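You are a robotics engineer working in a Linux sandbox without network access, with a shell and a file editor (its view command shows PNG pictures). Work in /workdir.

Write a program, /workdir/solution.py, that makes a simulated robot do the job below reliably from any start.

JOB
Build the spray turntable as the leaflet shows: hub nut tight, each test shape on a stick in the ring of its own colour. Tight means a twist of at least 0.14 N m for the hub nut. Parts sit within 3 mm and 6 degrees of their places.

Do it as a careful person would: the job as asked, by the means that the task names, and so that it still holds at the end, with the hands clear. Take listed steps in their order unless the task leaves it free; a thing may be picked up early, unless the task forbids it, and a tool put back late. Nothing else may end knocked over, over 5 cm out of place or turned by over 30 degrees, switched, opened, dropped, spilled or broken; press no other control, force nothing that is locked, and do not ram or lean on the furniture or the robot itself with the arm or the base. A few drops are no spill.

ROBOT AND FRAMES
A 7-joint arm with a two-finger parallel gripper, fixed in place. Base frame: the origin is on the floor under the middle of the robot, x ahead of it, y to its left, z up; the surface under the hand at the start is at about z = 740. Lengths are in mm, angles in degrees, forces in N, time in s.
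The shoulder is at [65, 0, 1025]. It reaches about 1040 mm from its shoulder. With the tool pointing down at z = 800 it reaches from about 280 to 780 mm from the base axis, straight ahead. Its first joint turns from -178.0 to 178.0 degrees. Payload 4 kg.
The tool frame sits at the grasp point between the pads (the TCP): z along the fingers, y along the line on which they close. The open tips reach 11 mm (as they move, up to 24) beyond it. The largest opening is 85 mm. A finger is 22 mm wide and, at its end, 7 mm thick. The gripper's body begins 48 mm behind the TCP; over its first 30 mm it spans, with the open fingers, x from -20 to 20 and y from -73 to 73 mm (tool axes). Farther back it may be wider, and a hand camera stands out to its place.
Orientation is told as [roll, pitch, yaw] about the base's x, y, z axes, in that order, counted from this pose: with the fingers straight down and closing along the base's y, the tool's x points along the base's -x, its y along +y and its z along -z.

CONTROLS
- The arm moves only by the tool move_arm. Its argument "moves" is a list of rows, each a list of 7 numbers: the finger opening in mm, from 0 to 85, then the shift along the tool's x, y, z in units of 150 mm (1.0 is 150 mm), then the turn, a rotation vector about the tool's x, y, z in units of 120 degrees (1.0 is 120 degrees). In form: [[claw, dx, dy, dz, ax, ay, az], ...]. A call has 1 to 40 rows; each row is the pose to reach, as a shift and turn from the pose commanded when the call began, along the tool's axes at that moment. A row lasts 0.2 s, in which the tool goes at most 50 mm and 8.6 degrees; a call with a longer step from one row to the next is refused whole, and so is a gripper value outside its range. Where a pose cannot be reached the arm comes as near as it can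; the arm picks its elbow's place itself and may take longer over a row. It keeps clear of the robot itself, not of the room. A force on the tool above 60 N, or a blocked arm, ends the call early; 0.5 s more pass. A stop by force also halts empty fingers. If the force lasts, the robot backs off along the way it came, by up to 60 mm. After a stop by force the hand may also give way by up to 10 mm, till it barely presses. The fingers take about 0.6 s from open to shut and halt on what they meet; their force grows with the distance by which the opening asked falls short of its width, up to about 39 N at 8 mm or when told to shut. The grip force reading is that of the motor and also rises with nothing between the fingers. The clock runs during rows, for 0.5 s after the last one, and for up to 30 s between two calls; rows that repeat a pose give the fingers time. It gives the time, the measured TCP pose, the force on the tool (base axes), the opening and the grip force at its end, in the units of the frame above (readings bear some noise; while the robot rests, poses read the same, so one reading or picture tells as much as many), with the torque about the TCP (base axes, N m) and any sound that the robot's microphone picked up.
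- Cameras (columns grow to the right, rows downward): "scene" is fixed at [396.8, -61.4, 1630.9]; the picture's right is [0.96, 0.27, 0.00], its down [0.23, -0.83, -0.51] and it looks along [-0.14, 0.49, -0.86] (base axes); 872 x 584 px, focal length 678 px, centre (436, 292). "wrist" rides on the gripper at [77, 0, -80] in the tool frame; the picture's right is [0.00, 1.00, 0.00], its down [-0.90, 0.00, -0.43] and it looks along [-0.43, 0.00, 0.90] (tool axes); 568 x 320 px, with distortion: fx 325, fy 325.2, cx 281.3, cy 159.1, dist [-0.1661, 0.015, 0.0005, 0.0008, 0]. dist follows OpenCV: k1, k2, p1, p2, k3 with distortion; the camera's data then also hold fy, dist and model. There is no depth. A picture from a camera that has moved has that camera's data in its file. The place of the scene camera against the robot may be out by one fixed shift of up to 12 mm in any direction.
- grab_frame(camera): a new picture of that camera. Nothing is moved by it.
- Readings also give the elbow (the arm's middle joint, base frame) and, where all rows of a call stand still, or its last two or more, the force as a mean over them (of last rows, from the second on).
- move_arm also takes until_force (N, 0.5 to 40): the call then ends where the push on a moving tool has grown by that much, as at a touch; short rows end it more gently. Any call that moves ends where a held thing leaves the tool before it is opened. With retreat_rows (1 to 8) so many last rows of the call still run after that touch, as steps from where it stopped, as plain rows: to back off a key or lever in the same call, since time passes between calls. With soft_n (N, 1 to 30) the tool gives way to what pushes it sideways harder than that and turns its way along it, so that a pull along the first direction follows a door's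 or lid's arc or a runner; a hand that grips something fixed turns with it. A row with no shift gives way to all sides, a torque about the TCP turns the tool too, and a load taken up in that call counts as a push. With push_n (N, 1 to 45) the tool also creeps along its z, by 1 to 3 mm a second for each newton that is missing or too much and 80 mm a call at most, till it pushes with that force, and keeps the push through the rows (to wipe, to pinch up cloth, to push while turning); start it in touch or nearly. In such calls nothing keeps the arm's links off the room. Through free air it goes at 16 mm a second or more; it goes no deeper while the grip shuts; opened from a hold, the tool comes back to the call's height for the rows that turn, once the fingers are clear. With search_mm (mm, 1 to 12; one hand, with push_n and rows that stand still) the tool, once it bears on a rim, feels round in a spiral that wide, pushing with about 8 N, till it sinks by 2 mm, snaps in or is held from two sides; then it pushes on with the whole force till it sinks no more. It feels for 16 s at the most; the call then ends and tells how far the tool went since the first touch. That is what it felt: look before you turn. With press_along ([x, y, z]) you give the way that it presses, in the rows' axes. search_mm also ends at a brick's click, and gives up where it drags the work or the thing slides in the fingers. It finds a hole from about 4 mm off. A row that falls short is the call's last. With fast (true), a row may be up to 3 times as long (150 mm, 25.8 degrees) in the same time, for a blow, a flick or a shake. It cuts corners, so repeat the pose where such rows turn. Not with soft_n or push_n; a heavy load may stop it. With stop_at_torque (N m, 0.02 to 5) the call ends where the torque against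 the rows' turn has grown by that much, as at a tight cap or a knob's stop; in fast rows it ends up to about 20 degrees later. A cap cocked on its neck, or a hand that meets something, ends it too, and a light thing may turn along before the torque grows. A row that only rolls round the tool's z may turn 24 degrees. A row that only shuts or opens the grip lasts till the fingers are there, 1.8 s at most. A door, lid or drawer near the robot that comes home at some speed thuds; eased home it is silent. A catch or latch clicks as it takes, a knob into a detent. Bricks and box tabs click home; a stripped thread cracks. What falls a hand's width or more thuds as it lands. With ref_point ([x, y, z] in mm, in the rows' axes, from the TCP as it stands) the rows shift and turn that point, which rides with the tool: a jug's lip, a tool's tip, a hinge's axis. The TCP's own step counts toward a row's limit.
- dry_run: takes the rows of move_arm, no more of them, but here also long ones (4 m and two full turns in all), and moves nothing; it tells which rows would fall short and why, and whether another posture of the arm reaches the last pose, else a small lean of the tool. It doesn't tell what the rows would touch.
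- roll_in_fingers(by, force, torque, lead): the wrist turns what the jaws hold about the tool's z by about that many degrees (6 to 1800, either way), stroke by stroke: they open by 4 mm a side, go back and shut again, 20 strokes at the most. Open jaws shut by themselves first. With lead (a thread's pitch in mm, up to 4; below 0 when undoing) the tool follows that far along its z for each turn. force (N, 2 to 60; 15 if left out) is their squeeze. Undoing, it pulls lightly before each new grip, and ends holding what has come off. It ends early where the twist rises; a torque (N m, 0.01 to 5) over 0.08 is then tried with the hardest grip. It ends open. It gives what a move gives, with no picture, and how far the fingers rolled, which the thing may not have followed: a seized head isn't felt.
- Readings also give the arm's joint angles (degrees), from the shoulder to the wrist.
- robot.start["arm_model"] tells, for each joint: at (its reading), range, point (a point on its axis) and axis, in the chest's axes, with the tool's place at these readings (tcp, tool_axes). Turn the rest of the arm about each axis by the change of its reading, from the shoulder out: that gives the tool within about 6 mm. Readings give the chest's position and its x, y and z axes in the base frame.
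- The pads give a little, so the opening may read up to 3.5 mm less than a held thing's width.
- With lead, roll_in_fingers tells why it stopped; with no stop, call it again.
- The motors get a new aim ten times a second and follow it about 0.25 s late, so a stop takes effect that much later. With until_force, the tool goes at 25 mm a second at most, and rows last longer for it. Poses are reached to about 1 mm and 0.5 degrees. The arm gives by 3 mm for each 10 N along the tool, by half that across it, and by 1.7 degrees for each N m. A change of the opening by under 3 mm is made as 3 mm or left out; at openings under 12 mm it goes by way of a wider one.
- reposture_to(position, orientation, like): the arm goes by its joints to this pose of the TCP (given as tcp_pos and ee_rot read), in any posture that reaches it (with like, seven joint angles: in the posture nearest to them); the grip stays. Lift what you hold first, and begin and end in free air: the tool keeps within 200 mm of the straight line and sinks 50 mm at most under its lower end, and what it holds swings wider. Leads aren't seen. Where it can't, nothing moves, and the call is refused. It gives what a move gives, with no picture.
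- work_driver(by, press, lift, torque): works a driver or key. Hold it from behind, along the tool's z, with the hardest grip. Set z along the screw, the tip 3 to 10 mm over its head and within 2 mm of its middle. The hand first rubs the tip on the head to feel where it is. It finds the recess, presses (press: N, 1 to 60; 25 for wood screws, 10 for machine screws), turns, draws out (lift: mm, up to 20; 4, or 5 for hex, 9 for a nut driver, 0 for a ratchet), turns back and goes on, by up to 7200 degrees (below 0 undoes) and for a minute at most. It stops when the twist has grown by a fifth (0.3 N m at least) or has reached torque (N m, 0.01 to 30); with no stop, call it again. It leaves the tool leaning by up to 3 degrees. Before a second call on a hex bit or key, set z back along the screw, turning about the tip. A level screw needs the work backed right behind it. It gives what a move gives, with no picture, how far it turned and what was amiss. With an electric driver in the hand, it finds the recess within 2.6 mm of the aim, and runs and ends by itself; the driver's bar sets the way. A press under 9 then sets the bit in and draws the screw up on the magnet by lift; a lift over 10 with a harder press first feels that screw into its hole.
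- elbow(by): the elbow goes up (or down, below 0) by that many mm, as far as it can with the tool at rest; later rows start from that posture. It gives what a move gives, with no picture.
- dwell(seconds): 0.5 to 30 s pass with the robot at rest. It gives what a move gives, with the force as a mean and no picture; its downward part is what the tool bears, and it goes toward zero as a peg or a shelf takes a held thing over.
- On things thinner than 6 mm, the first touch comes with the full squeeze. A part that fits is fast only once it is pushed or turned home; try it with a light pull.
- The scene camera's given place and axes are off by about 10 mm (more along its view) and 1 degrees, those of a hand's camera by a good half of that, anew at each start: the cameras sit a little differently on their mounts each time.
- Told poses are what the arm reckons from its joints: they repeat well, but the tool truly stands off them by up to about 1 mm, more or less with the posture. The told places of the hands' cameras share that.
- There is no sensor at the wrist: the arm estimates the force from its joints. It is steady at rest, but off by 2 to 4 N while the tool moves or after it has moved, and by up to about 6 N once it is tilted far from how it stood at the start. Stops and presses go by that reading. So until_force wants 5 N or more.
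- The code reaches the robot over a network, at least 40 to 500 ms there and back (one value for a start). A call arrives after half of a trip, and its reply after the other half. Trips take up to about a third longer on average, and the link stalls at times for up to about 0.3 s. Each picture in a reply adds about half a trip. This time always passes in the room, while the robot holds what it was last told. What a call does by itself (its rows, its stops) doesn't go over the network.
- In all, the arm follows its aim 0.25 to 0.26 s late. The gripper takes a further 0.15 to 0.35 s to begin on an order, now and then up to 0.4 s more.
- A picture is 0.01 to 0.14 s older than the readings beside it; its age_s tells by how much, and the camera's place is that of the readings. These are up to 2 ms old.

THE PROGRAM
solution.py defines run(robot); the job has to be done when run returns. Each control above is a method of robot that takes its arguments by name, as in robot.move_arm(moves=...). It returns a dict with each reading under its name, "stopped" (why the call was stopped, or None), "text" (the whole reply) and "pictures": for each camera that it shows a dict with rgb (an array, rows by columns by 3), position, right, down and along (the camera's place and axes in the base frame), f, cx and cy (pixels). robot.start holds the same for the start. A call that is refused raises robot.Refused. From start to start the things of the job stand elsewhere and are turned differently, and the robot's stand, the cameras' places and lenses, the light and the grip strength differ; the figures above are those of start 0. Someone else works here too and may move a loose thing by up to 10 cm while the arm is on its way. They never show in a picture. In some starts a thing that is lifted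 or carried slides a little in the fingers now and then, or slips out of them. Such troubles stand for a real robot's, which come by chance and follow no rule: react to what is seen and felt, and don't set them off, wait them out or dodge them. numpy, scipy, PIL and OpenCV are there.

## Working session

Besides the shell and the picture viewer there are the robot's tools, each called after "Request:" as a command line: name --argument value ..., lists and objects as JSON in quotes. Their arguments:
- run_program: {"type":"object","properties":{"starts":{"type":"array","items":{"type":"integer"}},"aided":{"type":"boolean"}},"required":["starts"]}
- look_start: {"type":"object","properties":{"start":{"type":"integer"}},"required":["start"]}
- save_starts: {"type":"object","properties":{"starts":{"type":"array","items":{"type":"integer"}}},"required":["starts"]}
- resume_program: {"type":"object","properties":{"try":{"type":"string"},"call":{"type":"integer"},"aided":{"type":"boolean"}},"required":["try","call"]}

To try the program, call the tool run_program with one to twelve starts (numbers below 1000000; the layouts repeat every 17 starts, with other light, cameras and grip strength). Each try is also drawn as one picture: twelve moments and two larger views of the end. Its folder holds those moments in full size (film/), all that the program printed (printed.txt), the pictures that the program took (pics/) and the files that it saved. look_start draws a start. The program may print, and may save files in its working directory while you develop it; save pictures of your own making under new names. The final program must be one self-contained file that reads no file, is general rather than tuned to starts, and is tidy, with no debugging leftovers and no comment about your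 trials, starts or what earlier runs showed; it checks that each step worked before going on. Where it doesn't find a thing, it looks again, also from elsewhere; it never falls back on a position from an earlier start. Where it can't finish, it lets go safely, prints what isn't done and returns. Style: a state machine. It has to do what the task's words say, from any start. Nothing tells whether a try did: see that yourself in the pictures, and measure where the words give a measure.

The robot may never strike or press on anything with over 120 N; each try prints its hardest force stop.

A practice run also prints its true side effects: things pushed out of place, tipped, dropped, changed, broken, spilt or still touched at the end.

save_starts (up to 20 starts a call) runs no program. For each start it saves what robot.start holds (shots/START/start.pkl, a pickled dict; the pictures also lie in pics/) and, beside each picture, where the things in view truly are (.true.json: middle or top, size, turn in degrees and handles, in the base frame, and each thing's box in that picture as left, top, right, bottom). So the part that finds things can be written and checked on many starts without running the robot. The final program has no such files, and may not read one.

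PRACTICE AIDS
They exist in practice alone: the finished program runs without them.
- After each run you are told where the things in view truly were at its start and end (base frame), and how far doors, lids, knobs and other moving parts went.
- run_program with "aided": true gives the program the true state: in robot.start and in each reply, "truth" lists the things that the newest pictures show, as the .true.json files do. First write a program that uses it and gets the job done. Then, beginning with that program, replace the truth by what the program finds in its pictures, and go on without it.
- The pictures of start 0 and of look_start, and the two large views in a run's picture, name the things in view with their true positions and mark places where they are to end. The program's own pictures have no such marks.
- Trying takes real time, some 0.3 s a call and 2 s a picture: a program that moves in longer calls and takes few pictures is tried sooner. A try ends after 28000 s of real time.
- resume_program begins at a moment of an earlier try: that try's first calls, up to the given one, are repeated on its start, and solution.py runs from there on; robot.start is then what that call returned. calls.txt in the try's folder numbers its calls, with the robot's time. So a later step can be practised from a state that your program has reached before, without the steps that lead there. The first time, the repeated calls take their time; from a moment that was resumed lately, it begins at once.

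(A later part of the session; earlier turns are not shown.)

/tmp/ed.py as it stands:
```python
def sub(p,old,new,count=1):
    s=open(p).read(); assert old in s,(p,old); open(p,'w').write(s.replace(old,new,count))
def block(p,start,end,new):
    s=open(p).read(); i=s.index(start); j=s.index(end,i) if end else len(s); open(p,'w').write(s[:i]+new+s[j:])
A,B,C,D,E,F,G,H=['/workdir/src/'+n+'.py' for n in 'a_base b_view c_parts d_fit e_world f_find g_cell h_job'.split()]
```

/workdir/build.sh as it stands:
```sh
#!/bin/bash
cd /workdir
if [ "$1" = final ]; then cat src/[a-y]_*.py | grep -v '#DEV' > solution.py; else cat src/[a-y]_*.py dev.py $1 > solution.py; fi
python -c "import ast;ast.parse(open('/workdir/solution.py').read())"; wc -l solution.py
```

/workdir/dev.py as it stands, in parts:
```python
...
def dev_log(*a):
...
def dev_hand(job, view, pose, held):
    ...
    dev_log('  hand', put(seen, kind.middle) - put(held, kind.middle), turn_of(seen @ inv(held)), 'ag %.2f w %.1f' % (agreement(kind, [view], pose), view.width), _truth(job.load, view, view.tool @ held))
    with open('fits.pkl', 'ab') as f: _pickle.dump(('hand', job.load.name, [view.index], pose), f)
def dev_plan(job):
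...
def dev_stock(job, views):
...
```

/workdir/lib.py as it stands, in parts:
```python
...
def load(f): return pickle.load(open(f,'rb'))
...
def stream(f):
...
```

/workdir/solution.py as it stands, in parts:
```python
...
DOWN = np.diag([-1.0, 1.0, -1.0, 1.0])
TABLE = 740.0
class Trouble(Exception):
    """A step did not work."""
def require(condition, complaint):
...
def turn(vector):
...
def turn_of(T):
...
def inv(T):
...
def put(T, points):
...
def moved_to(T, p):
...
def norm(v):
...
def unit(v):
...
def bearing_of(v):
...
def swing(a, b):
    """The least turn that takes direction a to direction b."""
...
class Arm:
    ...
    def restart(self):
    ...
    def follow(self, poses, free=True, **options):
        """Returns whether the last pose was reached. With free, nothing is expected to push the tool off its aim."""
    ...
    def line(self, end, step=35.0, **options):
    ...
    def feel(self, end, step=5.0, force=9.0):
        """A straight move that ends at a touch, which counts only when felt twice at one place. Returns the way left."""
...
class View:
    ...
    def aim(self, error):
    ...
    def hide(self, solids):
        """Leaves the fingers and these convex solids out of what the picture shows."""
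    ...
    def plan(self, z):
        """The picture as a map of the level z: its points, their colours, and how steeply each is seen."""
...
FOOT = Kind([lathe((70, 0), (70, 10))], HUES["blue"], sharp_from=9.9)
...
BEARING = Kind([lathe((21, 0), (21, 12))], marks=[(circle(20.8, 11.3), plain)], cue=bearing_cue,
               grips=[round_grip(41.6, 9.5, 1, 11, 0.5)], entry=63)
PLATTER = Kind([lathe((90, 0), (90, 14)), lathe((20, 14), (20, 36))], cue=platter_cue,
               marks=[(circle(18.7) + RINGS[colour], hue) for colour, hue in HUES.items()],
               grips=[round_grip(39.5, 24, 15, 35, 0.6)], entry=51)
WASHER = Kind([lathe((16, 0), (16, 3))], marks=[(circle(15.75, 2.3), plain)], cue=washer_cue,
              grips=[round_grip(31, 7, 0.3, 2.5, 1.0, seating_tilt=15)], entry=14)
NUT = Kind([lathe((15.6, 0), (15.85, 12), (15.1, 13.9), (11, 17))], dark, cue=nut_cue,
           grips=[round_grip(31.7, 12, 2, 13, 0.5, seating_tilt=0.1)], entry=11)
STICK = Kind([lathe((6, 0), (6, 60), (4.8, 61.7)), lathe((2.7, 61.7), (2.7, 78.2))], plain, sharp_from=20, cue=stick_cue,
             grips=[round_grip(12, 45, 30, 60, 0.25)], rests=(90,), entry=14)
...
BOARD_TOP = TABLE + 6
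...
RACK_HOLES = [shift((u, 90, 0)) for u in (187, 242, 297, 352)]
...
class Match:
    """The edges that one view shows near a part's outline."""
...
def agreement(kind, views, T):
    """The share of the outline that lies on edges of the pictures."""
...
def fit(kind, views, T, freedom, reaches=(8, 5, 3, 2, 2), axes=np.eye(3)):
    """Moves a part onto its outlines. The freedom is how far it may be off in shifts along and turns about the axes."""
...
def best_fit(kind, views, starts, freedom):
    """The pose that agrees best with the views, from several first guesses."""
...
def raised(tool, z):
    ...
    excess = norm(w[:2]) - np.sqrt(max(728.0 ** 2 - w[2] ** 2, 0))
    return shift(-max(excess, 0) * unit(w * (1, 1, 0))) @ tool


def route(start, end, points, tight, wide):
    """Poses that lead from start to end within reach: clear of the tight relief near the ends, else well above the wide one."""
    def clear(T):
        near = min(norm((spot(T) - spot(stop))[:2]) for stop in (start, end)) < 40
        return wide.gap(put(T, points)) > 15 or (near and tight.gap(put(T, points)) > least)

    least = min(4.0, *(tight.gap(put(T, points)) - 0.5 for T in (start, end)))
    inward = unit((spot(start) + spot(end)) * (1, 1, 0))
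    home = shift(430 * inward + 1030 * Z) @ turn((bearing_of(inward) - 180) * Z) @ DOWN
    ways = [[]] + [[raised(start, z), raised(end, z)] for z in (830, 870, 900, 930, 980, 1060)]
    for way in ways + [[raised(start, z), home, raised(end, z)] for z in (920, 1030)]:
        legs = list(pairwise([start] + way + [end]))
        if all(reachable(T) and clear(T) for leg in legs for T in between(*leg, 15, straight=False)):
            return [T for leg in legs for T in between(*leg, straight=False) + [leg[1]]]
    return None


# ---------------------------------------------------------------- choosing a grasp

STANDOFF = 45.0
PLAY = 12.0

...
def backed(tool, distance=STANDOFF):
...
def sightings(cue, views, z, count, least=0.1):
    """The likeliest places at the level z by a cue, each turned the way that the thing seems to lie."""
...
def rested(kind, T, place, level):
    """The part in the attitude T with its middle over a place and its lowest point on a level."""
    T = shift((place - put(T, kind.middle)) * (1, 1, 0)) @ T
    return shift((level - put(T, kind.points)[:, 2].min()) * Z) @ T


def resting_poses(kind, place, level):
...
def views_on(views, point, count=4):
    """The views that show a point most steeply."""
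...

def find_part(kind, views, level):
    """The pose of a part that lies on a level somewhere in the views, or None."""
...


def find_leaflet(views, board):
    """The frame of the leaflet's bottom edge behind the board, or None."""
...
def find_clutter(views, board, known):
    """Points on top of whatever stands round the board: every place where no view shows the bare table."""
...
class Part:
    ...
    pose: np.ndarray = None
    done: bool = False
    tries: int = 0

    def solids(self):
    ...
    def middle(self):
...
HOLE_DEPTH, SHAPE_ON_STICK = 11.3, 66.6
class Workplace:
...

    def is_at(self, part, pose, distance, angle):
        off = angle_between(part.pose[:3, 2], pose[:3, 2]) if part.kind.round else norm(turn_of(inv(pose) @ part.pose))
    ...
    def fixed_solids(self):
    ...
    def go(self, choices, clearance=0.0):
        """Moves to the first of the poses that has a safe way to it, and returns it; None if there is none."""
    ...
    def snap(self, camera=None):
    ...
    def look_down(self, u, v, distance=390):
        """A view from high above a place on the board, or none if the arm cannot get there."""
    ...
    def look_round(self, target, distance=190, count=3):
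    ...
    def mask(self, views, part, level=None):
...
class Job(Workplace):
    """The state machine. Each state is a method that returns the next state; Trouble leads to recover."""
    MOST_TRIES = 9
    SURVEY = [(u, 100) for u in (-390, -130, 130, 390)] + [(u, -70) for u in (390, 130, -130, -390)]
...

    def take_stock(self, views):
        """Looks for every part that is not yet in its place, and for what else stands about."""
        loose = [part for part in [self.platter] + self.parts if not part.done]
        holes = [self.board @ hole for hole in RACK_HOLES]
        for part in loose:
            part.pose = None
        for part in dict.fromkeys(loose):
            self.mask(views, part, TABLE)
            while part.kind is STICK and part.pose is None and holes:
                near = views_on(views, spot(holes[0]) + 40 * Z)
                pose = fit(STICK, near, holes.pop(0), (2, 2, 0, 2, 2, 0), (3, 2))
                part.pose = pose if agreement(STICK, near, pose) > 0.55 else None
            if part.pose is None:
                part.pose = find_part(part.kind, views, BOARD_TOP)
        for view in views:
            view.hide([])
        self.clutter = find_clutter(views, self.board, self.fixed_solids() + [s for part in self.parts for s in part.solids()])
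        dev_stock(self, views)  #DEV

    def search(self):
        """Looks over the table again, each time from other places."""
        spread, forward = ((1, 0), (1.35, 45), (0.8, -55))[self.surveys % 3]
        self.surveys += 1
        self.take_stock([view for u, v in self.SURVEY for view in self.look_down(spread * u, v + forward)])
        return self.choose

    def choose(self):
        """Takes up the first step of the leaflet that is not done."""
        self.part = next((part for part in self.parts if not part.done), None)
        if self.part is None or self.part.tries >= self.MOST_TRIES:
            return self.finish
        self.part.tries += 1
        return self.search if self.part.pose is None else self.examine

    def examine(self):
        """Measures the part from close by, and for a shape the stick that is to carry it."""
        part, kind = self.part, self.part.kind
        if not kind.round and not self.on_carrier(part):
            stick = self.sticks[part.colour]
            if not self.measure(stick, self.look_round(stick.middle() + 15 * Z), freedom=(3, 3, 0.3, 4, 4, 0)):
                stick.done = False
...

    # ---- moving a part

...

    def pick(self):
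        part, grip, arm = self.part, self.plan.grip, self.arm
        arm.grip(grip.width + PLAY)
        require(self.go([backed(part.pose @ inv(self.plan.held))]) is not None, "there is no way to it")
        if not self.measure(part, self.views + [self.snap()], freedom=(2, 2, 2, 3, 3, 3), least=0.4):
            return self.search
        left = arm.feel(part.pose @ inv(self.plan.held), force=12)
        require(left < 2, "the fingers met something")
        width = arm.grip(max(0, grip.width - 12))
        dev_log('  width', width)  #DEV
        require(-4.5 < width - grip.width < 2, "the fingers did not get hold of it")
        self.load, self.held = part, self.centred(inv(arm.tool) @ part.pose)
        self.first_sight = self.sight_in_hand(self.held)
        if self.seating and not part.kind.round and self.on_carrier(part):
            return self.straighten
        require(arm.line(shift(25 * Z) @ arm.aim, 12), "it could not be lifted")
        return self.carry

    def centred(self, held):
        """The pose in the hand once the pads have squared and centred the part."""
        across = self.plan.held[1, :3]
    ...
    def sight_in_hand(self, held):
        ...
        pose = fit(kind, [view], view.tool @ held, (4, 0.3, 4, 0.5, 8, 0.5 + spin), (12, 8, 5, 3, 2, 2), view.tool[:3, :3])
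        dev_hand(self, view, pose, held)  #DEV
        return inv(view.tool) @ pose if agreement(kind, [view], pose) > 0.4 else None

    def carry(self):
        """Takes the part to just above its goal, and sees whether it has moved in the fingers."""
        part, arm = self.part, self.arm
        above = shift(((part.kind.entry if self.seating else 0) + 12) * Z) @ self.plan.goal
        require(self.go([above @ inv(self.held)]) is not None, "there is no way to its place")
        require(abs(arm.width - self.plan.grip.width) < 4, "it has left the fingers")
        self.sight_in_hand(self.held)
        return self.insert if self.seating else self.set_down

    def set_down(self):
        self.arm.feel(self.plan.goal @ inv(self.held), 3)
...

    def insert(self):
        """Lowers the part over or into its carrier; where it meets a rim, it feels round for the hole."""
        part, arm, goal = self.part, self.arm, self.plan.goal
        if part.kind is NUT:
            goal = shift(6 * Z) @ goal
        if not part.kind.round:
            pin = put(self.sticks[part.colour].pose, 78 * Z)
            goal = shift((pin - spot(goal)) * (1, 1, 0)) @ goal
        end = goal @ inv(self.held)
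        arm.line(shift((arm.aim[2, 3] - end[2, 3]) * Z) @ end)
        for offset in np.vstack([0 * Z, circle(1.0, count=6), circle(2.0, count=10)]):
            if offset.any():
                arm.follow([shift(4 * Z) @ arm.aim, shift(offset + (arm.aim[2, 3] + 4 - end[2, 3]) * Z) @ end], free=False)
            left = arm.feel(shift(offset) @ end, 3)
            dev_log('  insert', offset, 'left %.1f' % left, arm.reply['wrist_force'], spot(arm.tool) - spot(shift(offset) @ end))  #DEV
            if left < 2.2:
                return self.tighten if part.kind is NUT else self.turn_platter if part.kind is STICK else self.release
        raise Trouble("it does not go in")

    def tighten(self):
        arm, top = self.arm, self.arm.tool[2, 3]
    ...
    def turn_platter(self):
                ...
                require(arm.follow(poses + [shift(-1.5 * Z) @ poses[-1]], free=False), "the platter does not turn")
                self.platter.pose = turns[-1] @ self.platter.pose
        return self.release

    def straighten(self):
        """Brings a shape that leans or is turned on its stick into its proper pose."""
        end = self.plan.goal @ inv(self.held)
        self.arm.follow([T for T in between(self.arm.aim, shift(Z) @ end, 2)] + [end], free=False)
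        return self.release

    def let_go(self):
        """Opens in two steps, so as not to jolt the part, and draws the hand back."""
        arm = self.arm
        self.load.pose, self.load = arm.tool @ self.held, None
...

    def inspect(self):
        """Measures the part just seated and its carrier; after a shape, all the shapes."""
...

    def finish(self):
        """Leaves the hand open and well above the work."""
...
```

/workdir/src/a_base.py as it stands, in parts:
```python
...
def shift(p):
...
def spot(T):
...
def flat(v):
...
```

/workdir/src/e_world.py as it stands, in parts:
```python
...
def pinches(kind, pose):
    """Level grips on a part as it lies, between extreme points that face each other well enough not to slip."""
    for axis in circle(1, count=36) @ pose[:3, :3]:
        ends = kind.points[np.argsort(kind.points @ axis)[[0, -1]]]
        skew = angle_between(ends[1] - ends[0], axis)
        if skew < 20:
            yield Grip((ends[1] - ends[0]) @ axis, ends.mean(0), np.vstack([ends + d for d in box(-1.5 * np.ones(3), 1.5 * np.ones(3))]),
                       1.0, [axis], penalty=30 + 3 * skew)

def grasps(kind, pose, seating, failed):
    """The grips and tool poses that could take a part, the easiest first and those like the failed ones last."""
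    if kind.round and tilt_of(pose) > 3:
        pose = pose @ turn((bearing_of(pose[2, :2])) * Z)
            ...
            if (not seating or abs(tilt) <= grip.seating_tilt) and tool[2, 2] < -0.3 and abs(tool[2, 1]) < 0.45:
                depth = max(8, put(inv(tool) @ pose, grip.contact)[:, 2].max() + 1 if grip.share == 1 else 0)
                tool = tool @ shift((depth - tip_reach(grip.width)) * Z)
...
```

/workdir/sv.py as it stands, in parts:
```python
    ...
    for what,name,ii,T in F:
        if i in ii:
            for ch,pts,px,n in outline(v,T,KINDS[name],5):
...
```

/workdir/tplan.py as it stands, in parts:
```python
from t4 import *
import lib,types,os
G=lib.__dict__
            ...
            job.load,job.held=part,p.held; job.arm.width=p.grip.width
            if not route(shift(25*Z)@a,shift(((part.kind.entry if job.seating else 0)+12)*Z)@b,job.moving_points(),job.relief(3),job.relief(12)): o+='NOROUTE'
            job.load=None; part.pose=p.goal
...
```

```bash
cd /workdir && python - <<'E'
exec(open('/tmp/ed.py').read())
sub(E,"for axis in circle(1, count=36) @","for axis in circle(1) @")
sub(E,"if skew < 20:","if skew < 22:")
E
time ONLY=1 DBG=1 python tplan.py 6 | awk 'NR%3==1' | head -24
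```

```text
green shape [773.6  345.06 755.97] 792.6489156113131
38 -50 [  8.43 -59.16  42.54] lean 18 rel 53 gap -19.5 [-20.    49.78 -38.86] camz 30 cov False [1, 1, 1]
38 -50 [  7.85 -59.65  31.9 ] lean 23 rel 54 gap -30.1 [-20.    49.78 -30.86] camz 38 cov False [1, 1, 1]
37 -55 [  8.78 -62.39  17.19] lean 26 rel 56 gap -44.8 [-20.    55.52 -16.58] camz 44 cov False [1, 1, 1]
35 -70 [-11.   -73.04  40.71] lean 21 rel 60 gap -21.3 [-20.    65.   -38.61] camz 35 cov False [1, 1, 1]
37 -55 [  7.46 -63.31  14.34] lean 31 rel 58 gap -47.7 [-20.    55.52 -16.58] camz 51 cov False [1, 1, 1]
35 -70 [ -7.65 -71.82  40.71] lean 26 rel 62 gap -21.3 [-12.    65.   -38.61] camz 43 cov False [1, 1, 1]
37 -55 [  6.35 -64.09  11.36] lean 36 rel 59 gap -50.7 [-20.    55.52 -16.58] camz 59 cov False [1, 1, 1]
37 125 [  7.46 -63.31  14.34] lean 31 rel 58 gap -47.7 [ 20.   -55.52 -16.58] camz -51 cov False [1, 1, 0]
38 130 [ 13.35 -62.87  13.14] lean 33 rel 56 gap -48.9 [ 20.   -55.78 -16.67] camz -54 cov False [1, 1, 1]
35 -70 [ -8.15 -72.    38.78] lean 36 rel 67 gap -23.3 [ -4.    65.   -38.61] camz 58 cov False [1, 1, 1]
35 110 [ -8.15 -72.    38.78] lean 36 rel 67 gap -23.3 [  4.   -65.   -38.61] camz -58 cov False [1, 1, 0]
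63 -125 [ 19.98  35.2  -15.97] lean 39 rel 90 gap -0.0 [-11.   -38.94  18.42] camz 62 cov False [1, 1, 1]
61 60 [-24.18 -28.44 -14.74] lean 25 rel 76 gap 1.2 [ 11.   -38.09  18.85] camz -42 cov False [1, 1, 1]
63 55 [-116.72   62.63   -9.77] lean 44 rel 95 gap -13.8 [100. -17. -75.] camz -69 cov False [1, 1, 1]
59 -5 [ 49.26 -35.15  13.63] lean 28 rel 34 gap -48.4 [-20.    53.   -18.74] camz 47 cov False [1, 1, 1]
59 175 [ 56.98 -35.83  13.63] lean 28 rel 34 gap -48.4 [ 20.   -60.75 -18.74] camz -47 cov False [1, 1, 1]
61 60 [-22.31 -29.53 -15.71] lean 35 rel 85 gap 0.3 [ 11.   -38.09  18.85] camz -57 cov False [1, 1, 1]
61 180 [ 60.86 -32.45   6.46] lean 40 rel 26 gap -55.6 [ 20.   -61.74 -19.23] camz -64 cov False [1, 1, 1]
61 60 [-122.01   52.39   -0.81] lean 40 rel 90 gap -4.8 [100. -17. -75.] camz -64 cov False [1, 1, 1]
61 180 [ 60.86 -32.63   3.26] lean 45 rel 25 gap -58.8 [ 20.   -61.74 -19.23] camz -71 cov False [1, 1, 1]
61 60 [-121.22   51.94  -12.89] lean 45 rel 95 gap -16.9 [100. -17. -75.] camz -70 cov False [1, 1, 1]
59 -5 [ 49.15 -36.33   0.87] lean 48 rel 28 gap -61.2 [-20.    53.   -18.74] camz 75 cov False [1, 1, 1]
real	0m20.090s
user	0m19.911s
sys	0m0.543s
```

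```bash
cd /workdir && python - <<'E'
exec(open('/tmp/ed.py').read())
block(E,"            yield Grip((ends[1]","\n\ndef grasps","            yield Grip((ends[1] - ends[0]) @ axis, ends.mean(0), ends, 1.0, [axis], penalty=30 + 3 * skew)\n")
sub(E,"depth = max(8, put(inv(tool) @ pose, grip.contact)[:, 2].max() + 1 if grip.share == 1 else 0)","depth = max(8, put(inv(tool) @ pose, grip.contact)[:, 2].max() + 4 if grip.penalty else 0)")
sub('/workdir/tplan.py',"o+='NOROUTE'","o+='NOROUTE'; pickle.dump((shift(25*Z)@a,shift(job.rise()*Z)@b,job.moving_points(),job.relief(3),job.relief(12)),open('/tmp/nr%d.pkl'%s,'wb'))")
sub('/workdir/tplan.py',"from t4 import *","from t4 import *\npickle.dump=lambda o,f,d=pickle.dump: d(tuple(vars(x) if isinstance(x,Relief) else x for x in o),f)")
E
time ONLY=1 python tplan.py 6 9 11; cat > /tmp/z.py <<'E'
import sys; sys.path.insert(0,'/workdir')
from lib import *
for s in (9,11):
    a,b,P,t,w=load(f'/tmp/nr{s}.pkl'); T_,W_=Relief.__new__(Relief),Relief.__new__(Relief); vars(T_).update(t); vars(W_).update(w)
    print(s,spot(a),lean_and_yaw(a),spot(b),lean_and_yaw(b),T_.gap(put(a,P)),T_.gap(put(b,P)))
    for z in (830,900,980,1060):
        way=[a,raised(a,z),raised(b,z),b]
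        for k,leg in enumerate(pairwise(way)):
            print(z,k,' '.join('%s%.0f/%.0f'%('' if reachable(T) else 'X',T_.gap(put(T,P)),W_.gap(put(T,P))) for T in between(*leg,30,straight=False)))
E
python /tmp/z.py | cut -c1-260
```

```text
6 green (54) [54@0] stage62:34>34 [0@0] stage68:1>55 S34:0>0 | blue s(1) S34:1>0 | red sh(1) S34:1>0 | yellow(1) S34:1>0
9 green (3) S34:3>0 | blue s(155) [57@8] stage64:44>61NOROUTE [0@0] stage68:17>40 S34:0>0 12s | red sh(1) S34:1>0 | yellow(1) S34:1>0
11 green (1) S34:1>0 | blue s(0) S34:0>0 | red sh(3) S34:14>15 | yellow(0) S34:0>0
9 [579.26 113.04 786.8 ] (array([-43.85,   0.  ,   0.  ]), np.float64(-90.00000000000003)) [109.03 474.08 784.19] (array([-35.98, -49.58,   0.  ]), np.float64(-222.35068439495046)) 23.23076249417022 16.46160852243611
830 0 45/45 66/66
830 1 63/63 53/53 48/48 43/43 39/39 35/29 21/18 16/14 17/17 23/17 21/21 20/20 19/19 18/13 6/5 4/4 9/7 17/7 17/5 14/-27 -13/-34 3/-45 -5/-51 -14/-55 -12/-39 -9/-13 -7/-11 -5/-7 -1/-3 7/1 24/9 54/32 59/59 62/62 62/62
830 2 39/39 16/16
900 0 52/52 80/80 108/108 136/136
900 1 133/133 123/123 118/118 113/113 109/109 105/99 91/88 86/84 87/87 93/87 91/91 90/90 89/89 88/83 76/75 74/74 79/77 87/77 87/75 84/43 57/36 73/25 65/19 56/15 58/31 61/57 63/59 65/63 69/67 77/71 94/79 124/102 129/129 132/132 132/132
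900 2 103/103 74/74 45/45 16/16
980 0 51/51 78/78 106/106 134/134 161/161 189/189 216/216
980 1 213/213 203/203 198/198 193/193 189/189 185/179 171/168 166/164 167/167 173/167 171/171 170/170 169/169 168/163 156/155 154/154 159/157 167/157 167/155 164/123 137/116 153/105 145/99 136/95 138/111 141/137 143/139 145/143 149/147 157/151 174/159 204/182 
980 2 X184/184 X156/156 128/128 100/100 72/72 44/44 16/16
1060 0 51/51 78/78 105/105 133/133 160/160 187/187 214/214 242/242 269/269 296/296
1060 1 293/293 283/283 278/278 273/273 269/269 265/259 251/248 246/244 247/247 253/247 251/251 250/250 249/249 248/243 236/235 234/234 239/237 247/237 247/235 244/203 217/196 233/185 225/179 216/175 218/191 221/217 223/219 225/223 229/227 X237/231 X254/239 X28
1060 2 X265/265 X237/237 X210/210 X182/182 X154/154 127/127 99/99 72/72 44/44 16/16
real	1m13.261s
user	1m12.620s
sys	0m1.060s
Traceback (most recent call last):
  File "/tmp/z.py", line 4, in <module>
    a,b,P,t,w=load(f'/tmp/nr{s}.pkl'); T_,W_=Relief.__new__(Relief),Relief.__new__(Relief); vars(T_).update(t); vars(W_).update(w)
              ~~~~^^^^^^^^^^^^^^^^^^^
  File "/workdir/lib.py", line 4, in load
    def load(f): return pickle.load(open(f,'rb'))
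                                    ~~~~^^^^^^^^
FileNotFoundError: [Errno 2] No such file or directory: '/tmp/nr11.pkl'
```

```bash
cd /workdir && grep -E '^  hand|TROUBLE|SEARCH|insert' runs/020_start3/log.txt | cut -c1-125 | head -48; python - <<'E'
import sys; sys.path.insert(0,'/workdir')
from lib import *
for run in ('020_start0','020_start3'):
    R=stream(f'runs/{run}/views.pkl')
    for name in ('washer','thrust bearing','hub nut'):
        print(name,[(t['centre'],t['tilt']) for r in R for t in r['truth'] if t['name']==name][-1])
E
```

```text
  hand [ 0.4 -0.  -1. ] [ 0.3  0.8 -0. ] ag 0.99 w 40.5 err [-0.3  0.4 -0. ] tilt 0 yaw -135.0
  hand [ 0.3 -0.1 -0.9] [ 0.4  0.5 -0. ] ag 0.99 w 40.5 err [ 0.4 -0.3  0.1] tilt 1 yaw -151.0
  insert [0. 0. 0.] left 0.0 [0.2, -0.9, 2.1] [-0.   0.3  0.9]
  hand [-0.3 -0.   0. ] [0.  0.4 0.2] ag 0.93 w 38.4 err [-0.4  0.2  0.3] tilt 0 yaw -137.0
  hand [-0.3 -0.  -0. ] [0.  0.5 0.1] ag 0.93 w 38.4 err [0.  0.6 0.6] tilt 0 yaw -150.0
  insert [0. 0. 0.] left 0.0 [-1.2, 1.0, 0.4] [ 0.  -0.1  1.2]
  hand [-0.1  0.1  0.1] [-0.2 -1.3 -0. ] ag 0.94 w 32.0 err [-0.2 -0.5 -0.2] tilt 1 yaw -45.0
  hand [ 1.3 -0.1 -1.8] [-0.3  0.5  0. ] ag 0.92 w 32.0 err [-0.2 -0.7 -0.6] tilt 1 yaw -30.0
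  insert [0. 0. 0.] left 0.0 [-1.1, 0.0, 0.6] [ 0.  -0.1 -0.7]
  hand [ 0.5 -0.1 -0.4] [ 0.  -1.2  0. ] ag 0.90 w 31.6 err [ 0.4  0.2 -0.2] tilt 0 yaw -84.0
  hand [ 0.5 -0.  -0.4] [ 0.  -1.1  0. ] ag 0.94 w 31.6 err [-0.3 -0.8  0.3] tilt 1 yaw -100.0
  hand [ 0.3  0.  -0.1] [ 0.  -0.7 -0. ] ag 0.94 w 31.6 err [-0.2 -0.2  0.9] tilt 0 yaw -100.0
  hand [-0.1  0.   0.3] [ 0.  -0.7 -0. ] ag 0.63 w 31.6 err [ 0.3 -0.6  0.1] tilt 1 yaw -115.0
  insert [0. 0. 0.] left 0.0 [-1.6, -1.3, 4.5] [-0.1  0.   1.8]
  hand [ 0.5 -0.  -0.4] [ 0.  1. -0.] ag 0.70 w 12.1 err [ 0.2 -0.1 -0.9] tilt 0 yaw -45.0
  hand [ 3.  -0.1 -3.8] [-0.2 -1.6 -0. ] ag 0.87 w 12.1 err [-0.1  0.1 -0.3] tilt 0 yaw -26.0
  insert [0. 0. 0.] left 0.0 [-0.5, 0.3, 3.7] [0.3 0.4 2.1]
  hand [ 1.9 -0.1 -1.7] [-0.1  0.4 -0. ] ag 0.78 w 12.1 err [ 0.1 -0.  -0.8] tilt 0 yaw -45.0
  hand [ 2.5 -0.1 -2.9] [-0.2 -0.8 -0. ] ag 0.94 w 12.1 err [0.2 0.4 0. ] tilt 0 yaw -29.0
  insert [0. 0. 0.] left 0.0 [-0.1, -0.3, 3.9] [0.4 0.3 1.9]
  hand [ 0.4 -0.1 -0.3] [-0.1  0.9 -0. ] ag 0.84 w 11.6 err [ 0.   0.2 -0.7] tilt 0 yaw -45.0
  hand [ 0.6 -0.1 -0.3] [-0.1  1.  -0. ] ag 0.81 w 11.6 err [ 0.2 -0.5 -0.2] tilt 1 yaw 1.0
  insert [0. 0. 0.] left 0.0 [-0.2, 0.4, 2.7] [0.6 1.  1.5]
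  hand [ 2.7 -0.2 -2.5] [-0.2 -0.4  0. ] ag 0.89 w 11.6 err [-0.3  0.4 -0.8] tilt 0 yaw -45.0
  hand [ 0.6 -0.1  0.2] [-0.2  1.8  0. ] ag 0.72 w 11.6 err [ 0.1 -0.  -0.5] tilt 0 yaw -16.0
  insert [0. 0. 0.] left 0.0 [-0.1, 0.1, 4.6] [0.1 0.4 1.7]
  hand [-1.   0.4  1.6] [-0.2 -1.3  0.2] ag 0.93 w 34.0 err [ 0.8 -0.4  0. ] tilt 0 yaw -57.0
  hand [-1.6  0.1  1.3] [-0.1  0.2  0.1] ag 0.86 w 34.0 err [-0.   0.7 -0.2] tilt 2 yaw 91.0
  insert [0. 0. 0.] left 0.0 [0.2, 0.2, 3.7] [ 0.2 -0.2  1.3]
  hand [-1.1  0.2  1.8] [ 0. -3. -0.] ag 0.89 w 34.0 err [-0.6  0.4  0.1] tilt 0 yaw -117.0
  hand [-0.8  0.1  1.2] [ 0.1 -2.  -0.2] ag 0.84 w 34.0 err [0.3 0.4 0.2] tilt 1 yaw -178.0
  insert [0. 0. 0.] left 0.0 [-0.1, 0.4, 4.8] [0.5 0.7 2.6]
  hand [-1.4  0.2  0.9] [0.1 1.  0.7] ag 0.74 w 34.0 err [-0.2 -0.2 -0.2] tilt 3 yaw 91.0
[1030] SEARCH red shape  (view 131)
  hand [-0.2  0.1  0.4] [-0.1 -0.8 -0. ] ag 0.97 w 34.0 err [-0.2 -0.2 -0.3] tilt 0 yaw -123.0
  hand [-0.4  0.1  0.7] [ 0.  -1.   0.1] ag 0.84 w 34.0 err [-0.4 -0.5  0.1] tilt 1 yaw -88.0
  insert [0. 0. 0.] left 0.0 [0.0, 0.1, 3.5] [0.2 0.1 1.3]
  hand [-0.3 -0.1  0.1] [-0.  -0.1  0.2] ag 0.95 w 34.0 err [-0.2 -0.7  0.1] tilt 0 yaw -16.0
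  hand [-0.7 -0.   0.5] [ 0.  -0.7  0.1] ag 0.87 w 34.0 err [0.1 0.  0.4] tilt 1 yaw 1.0
  insert [0. 0. 0.] left 0.0 [-0.6, 0.5, 4.0] [0.  0.5 1.7]
  hand [-0.2 -0.   0. ] [ 0.1 -0.3 -0.2] ag 0.80 w 34.0 err [-0.2 -0.1 -0.3] tilt 6 yaw 1.0
  hand [0.5 0.1 0. ] [-0.1  1.4 -0.2] ag 0.72 w 34.0 err [-0.1  0.1 -0.4] tilt 9 yaw 2.0
  hand [-0.1 -0.2  1.1] [0.  1.1 0.1] ag 0.79 w 34.0 err [-0.6  0.2 -0.6] tilt 11 yaw 2.0
  hand [-0.1 -0.2  1.4] [0.  1.  0.2] ag 0.78 w 34.0 err [ 0.1 -0.2 -0.6] tilt 11 yaw 2.0
  hand [-0.4 -0.1  1.3] [0.1 0.9 0.1] ag 0.77 w 34.0 err [-0.3 -0.3 -0.5] tilt 11 yaw 2.0
  hand [-0.2 -0.1  0.9] [0.  1.2 0.1] ag 0.77 w 34.0 err [-0.3 -0.5 -0.7] tilt 12 yaw 2.0
  hand [-0.4 -0.2  1.2] [0.  0.9 0.1] ag 0.79 w 34.0 err [-0.1 -0.7 -0.6] tilt 11 yaw 2.0
  hand [-0.2  0.1  0. ] [-0.1 -0.6 -0.3] ag 0.77 w 34.0 err [-0.   0.5 -0.5] tilt 11 yaw 3.0
washer ([218.0, 500.0, 814.0], 1)
thrust bearing ([218.0, 501.0, 768.0], 5)
hub nut ([218.0, 501.0, 824.0], 0)
washer ([324.0, 535.0, 814.0], 1)
thrust bearing ([324.0, 536.0, 768.0], 5)
hub nut ([324.0, 536.0, 824.0], 0)
```

```bash
cd /workdir && python - <<'E'
exec(open('/tmp/ed.py').read())
block(E,"def route(","\n\n# ---------------------------------------------------------------- choosing",'''def route(start, end, points, tight, wide):
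    """Poses that lead from start to end within reach: clear of the tight relief near the ends, else well above the wide one."""
    def clear(T):
        near = min(norm((spot(T) - spot(stop))[:2]) for stop in (start, end)) < 40
        return wide.gap(put(T, points)) > 15 or (near and tight.gap(put(T, points)) > least)

    def free(*stops):
        return all(reachable(T) and clear(T) for leg in pairwise(stops) for T in between(*leg, 15, straight=False))

    def above(stop):
        return [stop] + [raised(stop, z) for z in (830, 870, 900, 930, 980, 1060) if z > stop[2, 3] and free(stop, raised(stop, z))]

    least = min(4.0, *(tight.gap(put(T, points)) - 0.5 for T in (start, end)))
    inward = unit(flat(spot(start) + spot(end)))
    home = shift(430 * inward + 1030 * Z) @ turn((bearing_of(inward) - 180) * Z) @ DOWN
    pairs = sorted(product(above(start), above(end)), key=lambda pair: pair[0][2, 3] + pair[1][2, 3])
    for via, (up, down) in product(([], [home]), pairs):
        if free(up, *via, down):
            return [T for leg in pairwise([start, up, *via, down, end]) for T in between(*leg, straight=False) + [leg[1]]]
    return None
''')
sub(E,"unit(w * (1, 1, 0))","unit(flat(w))")
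sub(F,"shift((place - put(T, kind.middle)) * (1, 1, 0))","shift(flat(place - put(T, kind.middle)))")
block(F,"def find_part","def find_leaflet",'''def levelled(kind, T):
    """The pose stood upright, if that is all but the same."""
    upright = turn_about(put(T, kind.middle), turn_of(swing(T[:3, 2], Z))) @ T
    return upright if norm(put(upright, kind.points) - put(T, kind.points)).max() < 1.1 else T


def candidate(kind, views, starts):
    """How well the views bear out a part in or near one of these poses, and its pose there."""
    near = views_on(views, put(starts[0], kind.middle))
    T = best_fit(kind, near, starts, (8, 8, 8, 10, 10, 10))
    return agreement(kind, near, T) - 0.15 / len(near), T


def candidates(kind, views, level):
    """The same for the likeliest places on a level."""
    return [candidate(kind, views, resting_poses(kind, place, level)) for place in sightings(kind.cue, views, level + 12, 3)]


def best_of(found):
    return max([(0.72, None)] + found, key=lambda f: f[0])[1]


''')
sub(G,'''    def is_at(self''','''    def overhang(self, colour):
        """How far a shape's centre of mass stands beside the foot of its stick, as the platter is never quite level."""
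        return flat(put(self.seat(self.shapes[colour]), SHAPE_MASS_CENTRE) - spot(self.seat(self.sticks[colour])))

    def on_carrier(self, part):
        return self.platter.pose is not None and self.is_at(part, self.seat(part), 22, 25)

    def guesses(self, part):
        """Other poses that a part may have, near where it is thought to be."""
        if not self.on_carrier(part):
            place = shift(part.middle()) @ turn(bearing_of(part.pose[:2, 0]) * Z)
            lowest = put(part.pose, part.kind.points)[:, 2].min()
            return [] if part.kind.round else resting_poses(part.kind, place, TABLE + 3 if lowest < BOARD_TOP + 15 else lowest)
        leans = circle(9, count=6) if part.colour else []
        return [self.seat(part)] + [turn_about(spot(self.seat(self.sticks[part.colour])), lean) @ self.seat(part) for lean in leans]

    def carrier(self):
        return self.platter if self.platter.done else self.foot

    def carry_along(self, before):
        """Lets the seated parts follow their carrier, which was in the pose before."""
        carrier = self.carrier()
        for part in self.parts:
            if part.done and part is not carrier:
                part.pose = carrier.pose @ inv(before) @ part.pose
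        self.foot.pose = moved_to(self.foot.pose, flat(carrier.middle()) + self.foot.pose[2, 3] * Z)

    def measure_carrier(self, views):
        before = self.carrier().pose
        seen = self.measure(self.carrier(), views, freedom=(4, 4, 1, 1, 1, 8) if self.platter.done else (5, 5, 0, 0, 0, 0))
        self.carry_along(before)
        return seen

    def is_at(self''')
block(H,"    def take_stock","    def search",'''    def take_stock(self, views):
        """Looks for every part that is not yet in its place, and for what else stands about."""
        loose = [part for part in dict.fromkeys([self.platter] + self.parts) if not part.done]
        holes = [self.board @ hole for hole in RACK_HOLES]
        for part in loose:
            part.pose = None
        for part in loose:
            if part.kind is not STICK or not self.find_in_rack(part, views, holes):
                self.find(part, views)
        for view in views:
            view.hide([])
        self.clutter = find_clutter(views, self.board, self.fixed_solids() + [s for part in self.parts for s in part.solids()])
        dev_stock(self, views)  #DEV

    def find_in_rack(self, stick, views, holes):
        """Takes the first of the holes that shows a stick, unless this one has been put in the platter."""
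        self.mask(views, stick, TABLE)
        while holes and stick.pose is None and not stick.delivered:
            near = views_on(views, spot(holes[0]) + 40 * Z)
            pose = fit(STICK, near, holes.pop(0), (2, 2, 0, 2, 2, 0), (3, 2))
            stick.pose = pose if agreement(STICK, near, pose) > 0.55 else None
        return stick.pose is not None

    def find(self, part, views):
        """Looks for a part on the board and the table and, once it has been moved, on the turntable too."""
        self.mask(views, part, TABLE)
        found = candidates(part.kind, views, BOARD_TOP)
        if part.moved:
            level = self.platter.pose[2, 3] + 14 if self.platter.done else BOARD_TOP + 12
            self.mask(views, part, level + 5)
            found += candidates(part.kind, views, level)
            part.pose = self.seat(part)
            found.append(candidate(part.kind, views, self.guesses(part)))
        part.pose = best_of(found)

    def find_carrier(self, views):
        """Finds the turntable again, in case someone has moved it."""
        carrier, before = self.carrier(), self.carrier().pose
        if carrier is self.platter:
            pose = best_of(candidates(PLATTER, views, before[2, 3]))
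        else:
            places = [moved_to(before, place) for place in map(find_foot, views) if place is not None]
            fits = [fit(FOOT, views_on(views, spot(T)), T, (20, 20, 0, 0, 0, 0), (18, 12, 8, 4, 2)) for T in [before] + places]
            pose = best_of([(agreement(FOOT, views_on(views, spot(T)), T), T) for T in fits])
        if pose is not None:
            carrier.pose = pose
            self.carry_along(before)

''')
block(H,"        self.take_stock([view for u, v","    # ---- moving a part",'''        views = [view for u, v in self.SURVEY for view in self.look_down(spread * u, v + forward)]
        self.find_carrier(views)
        self.take_stock(views)
        return self.choose

    def choose(self):
        """Takes up the first step of the leaflet that is not done."""
        self.part = next((part for part in self.parts if not part.done), None)
        if self.part is None:
            return self.review
        if self.part.tries >= self.MOST_TRIES:
            return self.finish
        self.part.tries += 1
        return self.search if self.part.pose is None else self.examine

    def examine(self):
        """Measures the part from close by, and for a shape the stick that is to carry it."""
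        part = self.part
        if not part.kind.round and not self.on_carrier(part):
            stick = self.sticks[part.colour]
            stick.done = self.measure(stick, self.look_round(stick.middle() + 15 * Z), self.guesses(stick), (3, 3, 0.3, 4, 4, 0))
            if not stick.done:
                return self.search
        self.views = self.look_round(part.middle(), 260 if part is self.platter else 190)
        if not self.measure(part, self.views, self.guesses(part), (8, 8, 8, 10, 10, 10)):
            return self.search
        part.pose = levelled(part.kind, part.pose)
        return self.plan_step

''')
block(H,"    def pick(","    def centred",'''    def pick(self):
        """Hovers, sees that the part is still there, grips it and lifts it."""
        part, grip, arm = self.part, self.plan.grip, self.arm
        arm.grip(grip.width + PLAY)
        require(self.go([backed(part.pose @ inv(self.plan.held))]) is not None, "there is no way to it")
        if not self.measure(part, self.views + [self.snap()], freedom=(2, 2, 2, 3, 3, 3), least=0.4):
            return self.search
        part.pose, part.moved = levelled(part.kind, part.pose), True
        require(arm.feel(part.pose @ inv(self.plan.held), force=12) < 2, "the fingers met something")
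        width = arm.grip(max(0, grip.width - 12))
        dev_log('  width', width)  #DEV
        require(-4.5 < width - grip.width < 2, "the fingers did not get hold of it")
        self.load, self.held = part, self.centred(inv(arm.tool) @ part.pose)
        self.first_sight = self.sight_in_hand(self.held)
        if self.seating and not part.kind.round and self.on_carrier(part):
            return self.straighten
        require(arm.line(shift((13 + part.kind.entry if self.on_carrier(part) else 25) * Z) @ arm.aim, 12), "it could not be lifted")
        return self.carry

''')
block(H,"    def carry(","    def set_down",'''    def carry(self):
        """Takes the part to just above its goal, and sees whether it has moved in the fingers."""
        arm = self.arm
        require(self.go([shift(self.rise() * Z) @ self.plan.goal @ inv(self.held)]) is not None, "there is no way to its place")
        require(abs(arm.width - self.plan.grip.width) < 4, "it has left the fingers")
        self.sight_in_hand(self.held)
        return self.insert if self.seating else self.set_down

''')
block(H,"    def insert(","    def tighten",'''    def insert(self):
        """Lowers the part over or into its carrier; where it meets a rim, it feels round for the hole."""
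        part, arm, goal = self.part, self.arm, self.plan.goal
        if not part.kind.round:
            goal = moved_to(goal, put(self.sticks[part.colour].pose, SHAPE_ON_STICK * Z))
        end = goal @ shift((7 if part is self.nut else 1 if part.colour else 0) * Z) @ inv(self.held)
        axis = goal[:3, 2]
        arm.line(shift(axis * (axis @ (spot(arm.aim) - spot(end)))) @ end)
        for offset in np.vstack([0 * Z, circle(1.2, count=6), circle(2.4, count=10)]):
            if offset.any():
                arm.follow([shift(4 * axis) @ arm.aim, shift(offset + (left + 4) * axis) @ end], free=False)
            left = arm.feel(shift(offset) @ end, 3)
            dev_log('  insert', offset, 'left %.1f' % left, arm.reply['wrist_force'], spot(arm.tool) - spot(shift(offset) @ end))  #DEV
            if left < 2.5:
                part.delivered = True
                return {NUT: self.tighten, STICK: self.turn_platter}.get(part.kind, self.settle if part.colour else self.release)
        raise Trouble("it does not go in")

''')
sub(H,'''                self.platter.pose = turns[-1] @ self.platter.pose
        return self.release
''','''                self.platter.pose = turns[-1] @ self.platter.pose
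        return self.settle

    def settle(self):
        """Sticks and shapes sit loosely, so a stick is set against the side of its hole that the shape overhangs,
        and a shape, which is heavier at its tail, is set forward on its pin."""
        arm, seat = self.arm, self.seat(self.part)
        aside = 0.35 * self.overhang(self.part.colour) if self.part.kind is STICK else 1.3 * seat[:3, 0]
        arm.follow([shift(k * aside) @ arm.aim for k in (0.5, 1, 1)] + [shift(aside - 1.4 * Z) @ arm.aim], free=False)
        return self.release
''')
block(H,"    def straighten","    def let_go",'''    def straighten(self):
        """Rocks a leaning shape past upright, which drives the foot of its stick against the overhung side of the hole."""
        part, arm = self.part, self.arm
        end = shift(Z) @ self.plan.goal @ inv(self.held)
        back = turn_about(spot(self.seat(self.sticks[part.colour])), 8.5 * unit(np.cross(self.overhang(part.colour), Z)))
        arm.follow([T for leg in pairwise([arm.aim, end, back @ end, end]) for T in between(*leg, 1.5)], free=False)
        return self.settle

''')
block(H,"    def inspect(","    def finish",'''    def is_seated(self, part):
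        """Whether a part sits well; the more tries it has cost, the more of the allowed 3 mm and 6 degrees it may use."""
        if part.kind in (BEARING, WASHER):
            return self.is_at(part, self.seat(part), 2.8, 10)
        patience = min(part.tries, 6) / 6
        return self.is_at(part, self.seat(part), 2.2 + 0.6 * patience, 4.2 + 1.3 * patience) and (part is not self.nut or self.nut_tight)

    def check(self, parts):
        """Measures the carrier and these parts on it, and notes which of them are done. Tells whether all were seen."""
        self.arm.grip(85)
        top = put(self.foot.pose, (90 if not parts[0].kind.round else 20 if parts[0] is self.bearing else 60) * Z)
        views = self.look_round(top, 220 if parts[0] is self.bearing else 250)
        all_seen = parts[0] is self.platter or self.measure_carrier(views)
        for part in parts:
            seen = self.measure(part, views, self.guesses(part), least=0.45)
            part.done = seen and self.is_seated(part)
            all_seen &= seen
            dev_log('  seat', part.name, part.done, part.middle() - put(self.seat(part), part.kind.middle), turn_of(inv(self.seat(part)) @ part.pose))  #DEV
        return all_seen

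    def inspect(self):
        """Checks the part just seated; after a shape, the other shapes too."""
        return self.choose if self.check([self.part] + [shape for shape in self.shapes.values() if shape.done]) else self.search

    def review(self):
        """Sees that the shapes still stand after a while."""
        self.robot.dwell(seconds=20)
        self.check(list(self.shapes.values()))
        return self.finish if all(part.done for part in self.parts) else self.choose

    def recover(self):
        """Frees the hand, putting what it holds back where it came from, and takes stock anew."""
        arm, load, self.load = self.arm, self.load, None
        arm.restart()
        if self.clutter is None:
            return self.orient
        if self.plan and self.part and self.part.pose is not None:
            self.part.failed.append(self.part.pose @ inv(self.plan.held))
        if load and abs(arm.width - self.plan.grip.width) < 4:
            self.load, end = load, load.pose @ inv(self.held)
            over_goal = norm(flat(spot(arm.aim @ self.held) - spot(self.plan.goal))) < 15
            arm.line(shift(max(15, over_goal * ((self.plan.goal @ inv(self.held))[2, 3] + self.rise() - arm.aim[2, 3])) * Z) @ arm.aim)
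            if self.go([shift(25 * Z) @ end]) is not None:
                arm.feel(end, 3)
            self.let_go()
        else:
            arm.grip(min(arm.width + PLAY, 85))
            arm.line(backed(arm.aim, 25))
        self.plan = None
        return self.search

''')
sub(H,"MOST_TRIES = 9","MOST_TRIES = 12")
sub(G,"    done: bool = False\n","    moved: bool = False\n    delivered: bool = False\n    done: bool = False\n")
sub(H,'''        dev_hand(self, view, pose, held)  #DEV
''','''        dev_hand(self, view, pose, held)  #DEV
''')
sub('/workdir/dev.py',"    with open('fits.pkl', 'ab') as f: _pickle.dump(('hand'","""    if norm(flat(spot(view.tool) - spot(job.foot.pose))) < 90:
        c = job.carrier(); clear = view.clear; view.hide([put(view.tool @ held, s) for s in kind.solids] + [s for p in job.parts if p.done and p.colour for s in p.solids()])
        dev_log('  carrier %.2f n %d' % (agreement(c.kind, [view], c.pose), len(Match(view, c.pose, c.kind, 3.0).weights))); view.clear = clear
    with open('fits.pkl', 'ab') as f: _pickle.dump(('held', job.load.name, [view.index], view.tool @ held), f)
    with open('fits.pkl', 'ab') as f: _pickle.dump(('hand'""")
sub('/workdir/sv.py',"if i in ii:","if i in ii and what!='held':")
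E
grep -n "find_part" src/*.py; ONLY=1 python tplan.py 9 11; ./build.sh; python -m pyflakes solution.py 2>&1 | head; grep -B12 -A3 'SEARCH red' runs/020_start3/log.txt | cut -c1-170
```

```text
9 green (3) S34:3>0 | blue s(155) [57@8] stage64:44>61 [0@0] stage68:17>40 S34:0>0 11s | red sh(1) S34:1>0 | yellow(1) S34:1>0
11 green (1) S34:1>0 | blue s(0) S34:0>0 | red sh(3) S34:14>15 | yellow(0) S34:0>0
1573 solution.py
python3.13: No module named pyflakes
[977] STRAIGHTEN green shape  (view 122)
[979] RELEASE green shape  (view 122)
[985] INSPECT green shape  (view 122)
  measure platter [324.2 535.9 793.5] tilt 1.6 yaw -43.3 0.98 0.96 0.98 err [ 0.2 -0.1  0.5] tilt 2 yaw -43.0
  measure green shape [384.2 538.8 863.4] tilt 1.5 yaw 91.2 0.68 0.72 0.86 err [ 0.2 -0.2 -0.6] tilt 2 yaw 91.0
  seat green shape True [-0.4 -0.   2.5] [ 2.3  0.2 -0.4]
  measure blue shape [320.8 599.2 860.9] tilt 2.5 yaw -178.0 0.76 0.98 0.78 err [-0.2  0.2 -0.1] tilt 2 yaw -178.0
  seat blue shape True [-0.   0.3  2.4] [ 1.3 -0.2  0.3]
[1002] CHOOSE green shape  (view 125)
[1002] EXAMINE red shape  (view 125)
  measure stick for the red ring [261.4 534.4 815. ] tilt 2.3 yaw 0.4 0.90 0.82 0.84 err [ 0.4 -0.6 -1. ] tilt 2 yaw 1.0
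  measure red shape [425.9 305.2 758.7] tilt 7.3 yaw -119.9 0.98 0.04 0.03 err [-38.1 -43.8  -4.3] tilt 0 yaw -123.0
[1030] SEARCH red shape  (view 131)
  stock cam [-5.1  3.6  3.3  0.2 -0.   0.4] foot [324.1 535.7 745.8] leaflet [-64.  256.1  -5.8] missing []
[1056] CHOOSE red shape  (view 139)
[1056] EXAMINE red shape  (view 139)
```

```bash
cd /workdir && ls && wc -l src/*.py && cat build.sh && ls runs | tail -5 && df -h /workdir | tail -1
```

```text
arm2.py
build.sh
collect.py
dev.py
explore_lib.py
fitshape.py
lib.py
lst.py
mont.py
pics
pr.sh
rs.py
runs
shots
solution.py
src
start0
sv.py
t1.py
t2.py
t3.py
t4.py
t5.py
t6.py
t7.py
t8.py
t9.py
tplan.py
v
vis.py
  254 src/a_base.py
  156 src/b_view.py
  143 src/c_parts.py
  126 src/d_fit.py
  151 src/e_world.py
  116 src/f_find.py
  173 src/g_cell.py
  377 src/h_job.py
 1496 total
#!/bin/bash
cd /workdir
if [ "$1" = final ]; then cat src/[a-y]_*.py | grep -v '#DEV' > solution.py; else cat src/[a-y]_*.py dev.py $1 > solution.py; fi
python -c "import ast;ast.parse(open('/workdir/solution.py').read())"; wc -l solution.py
021_start0
022_start0
023_start0
024_start0
025_start0
/dev/vda        252G  2.3G   79G   3% /
```

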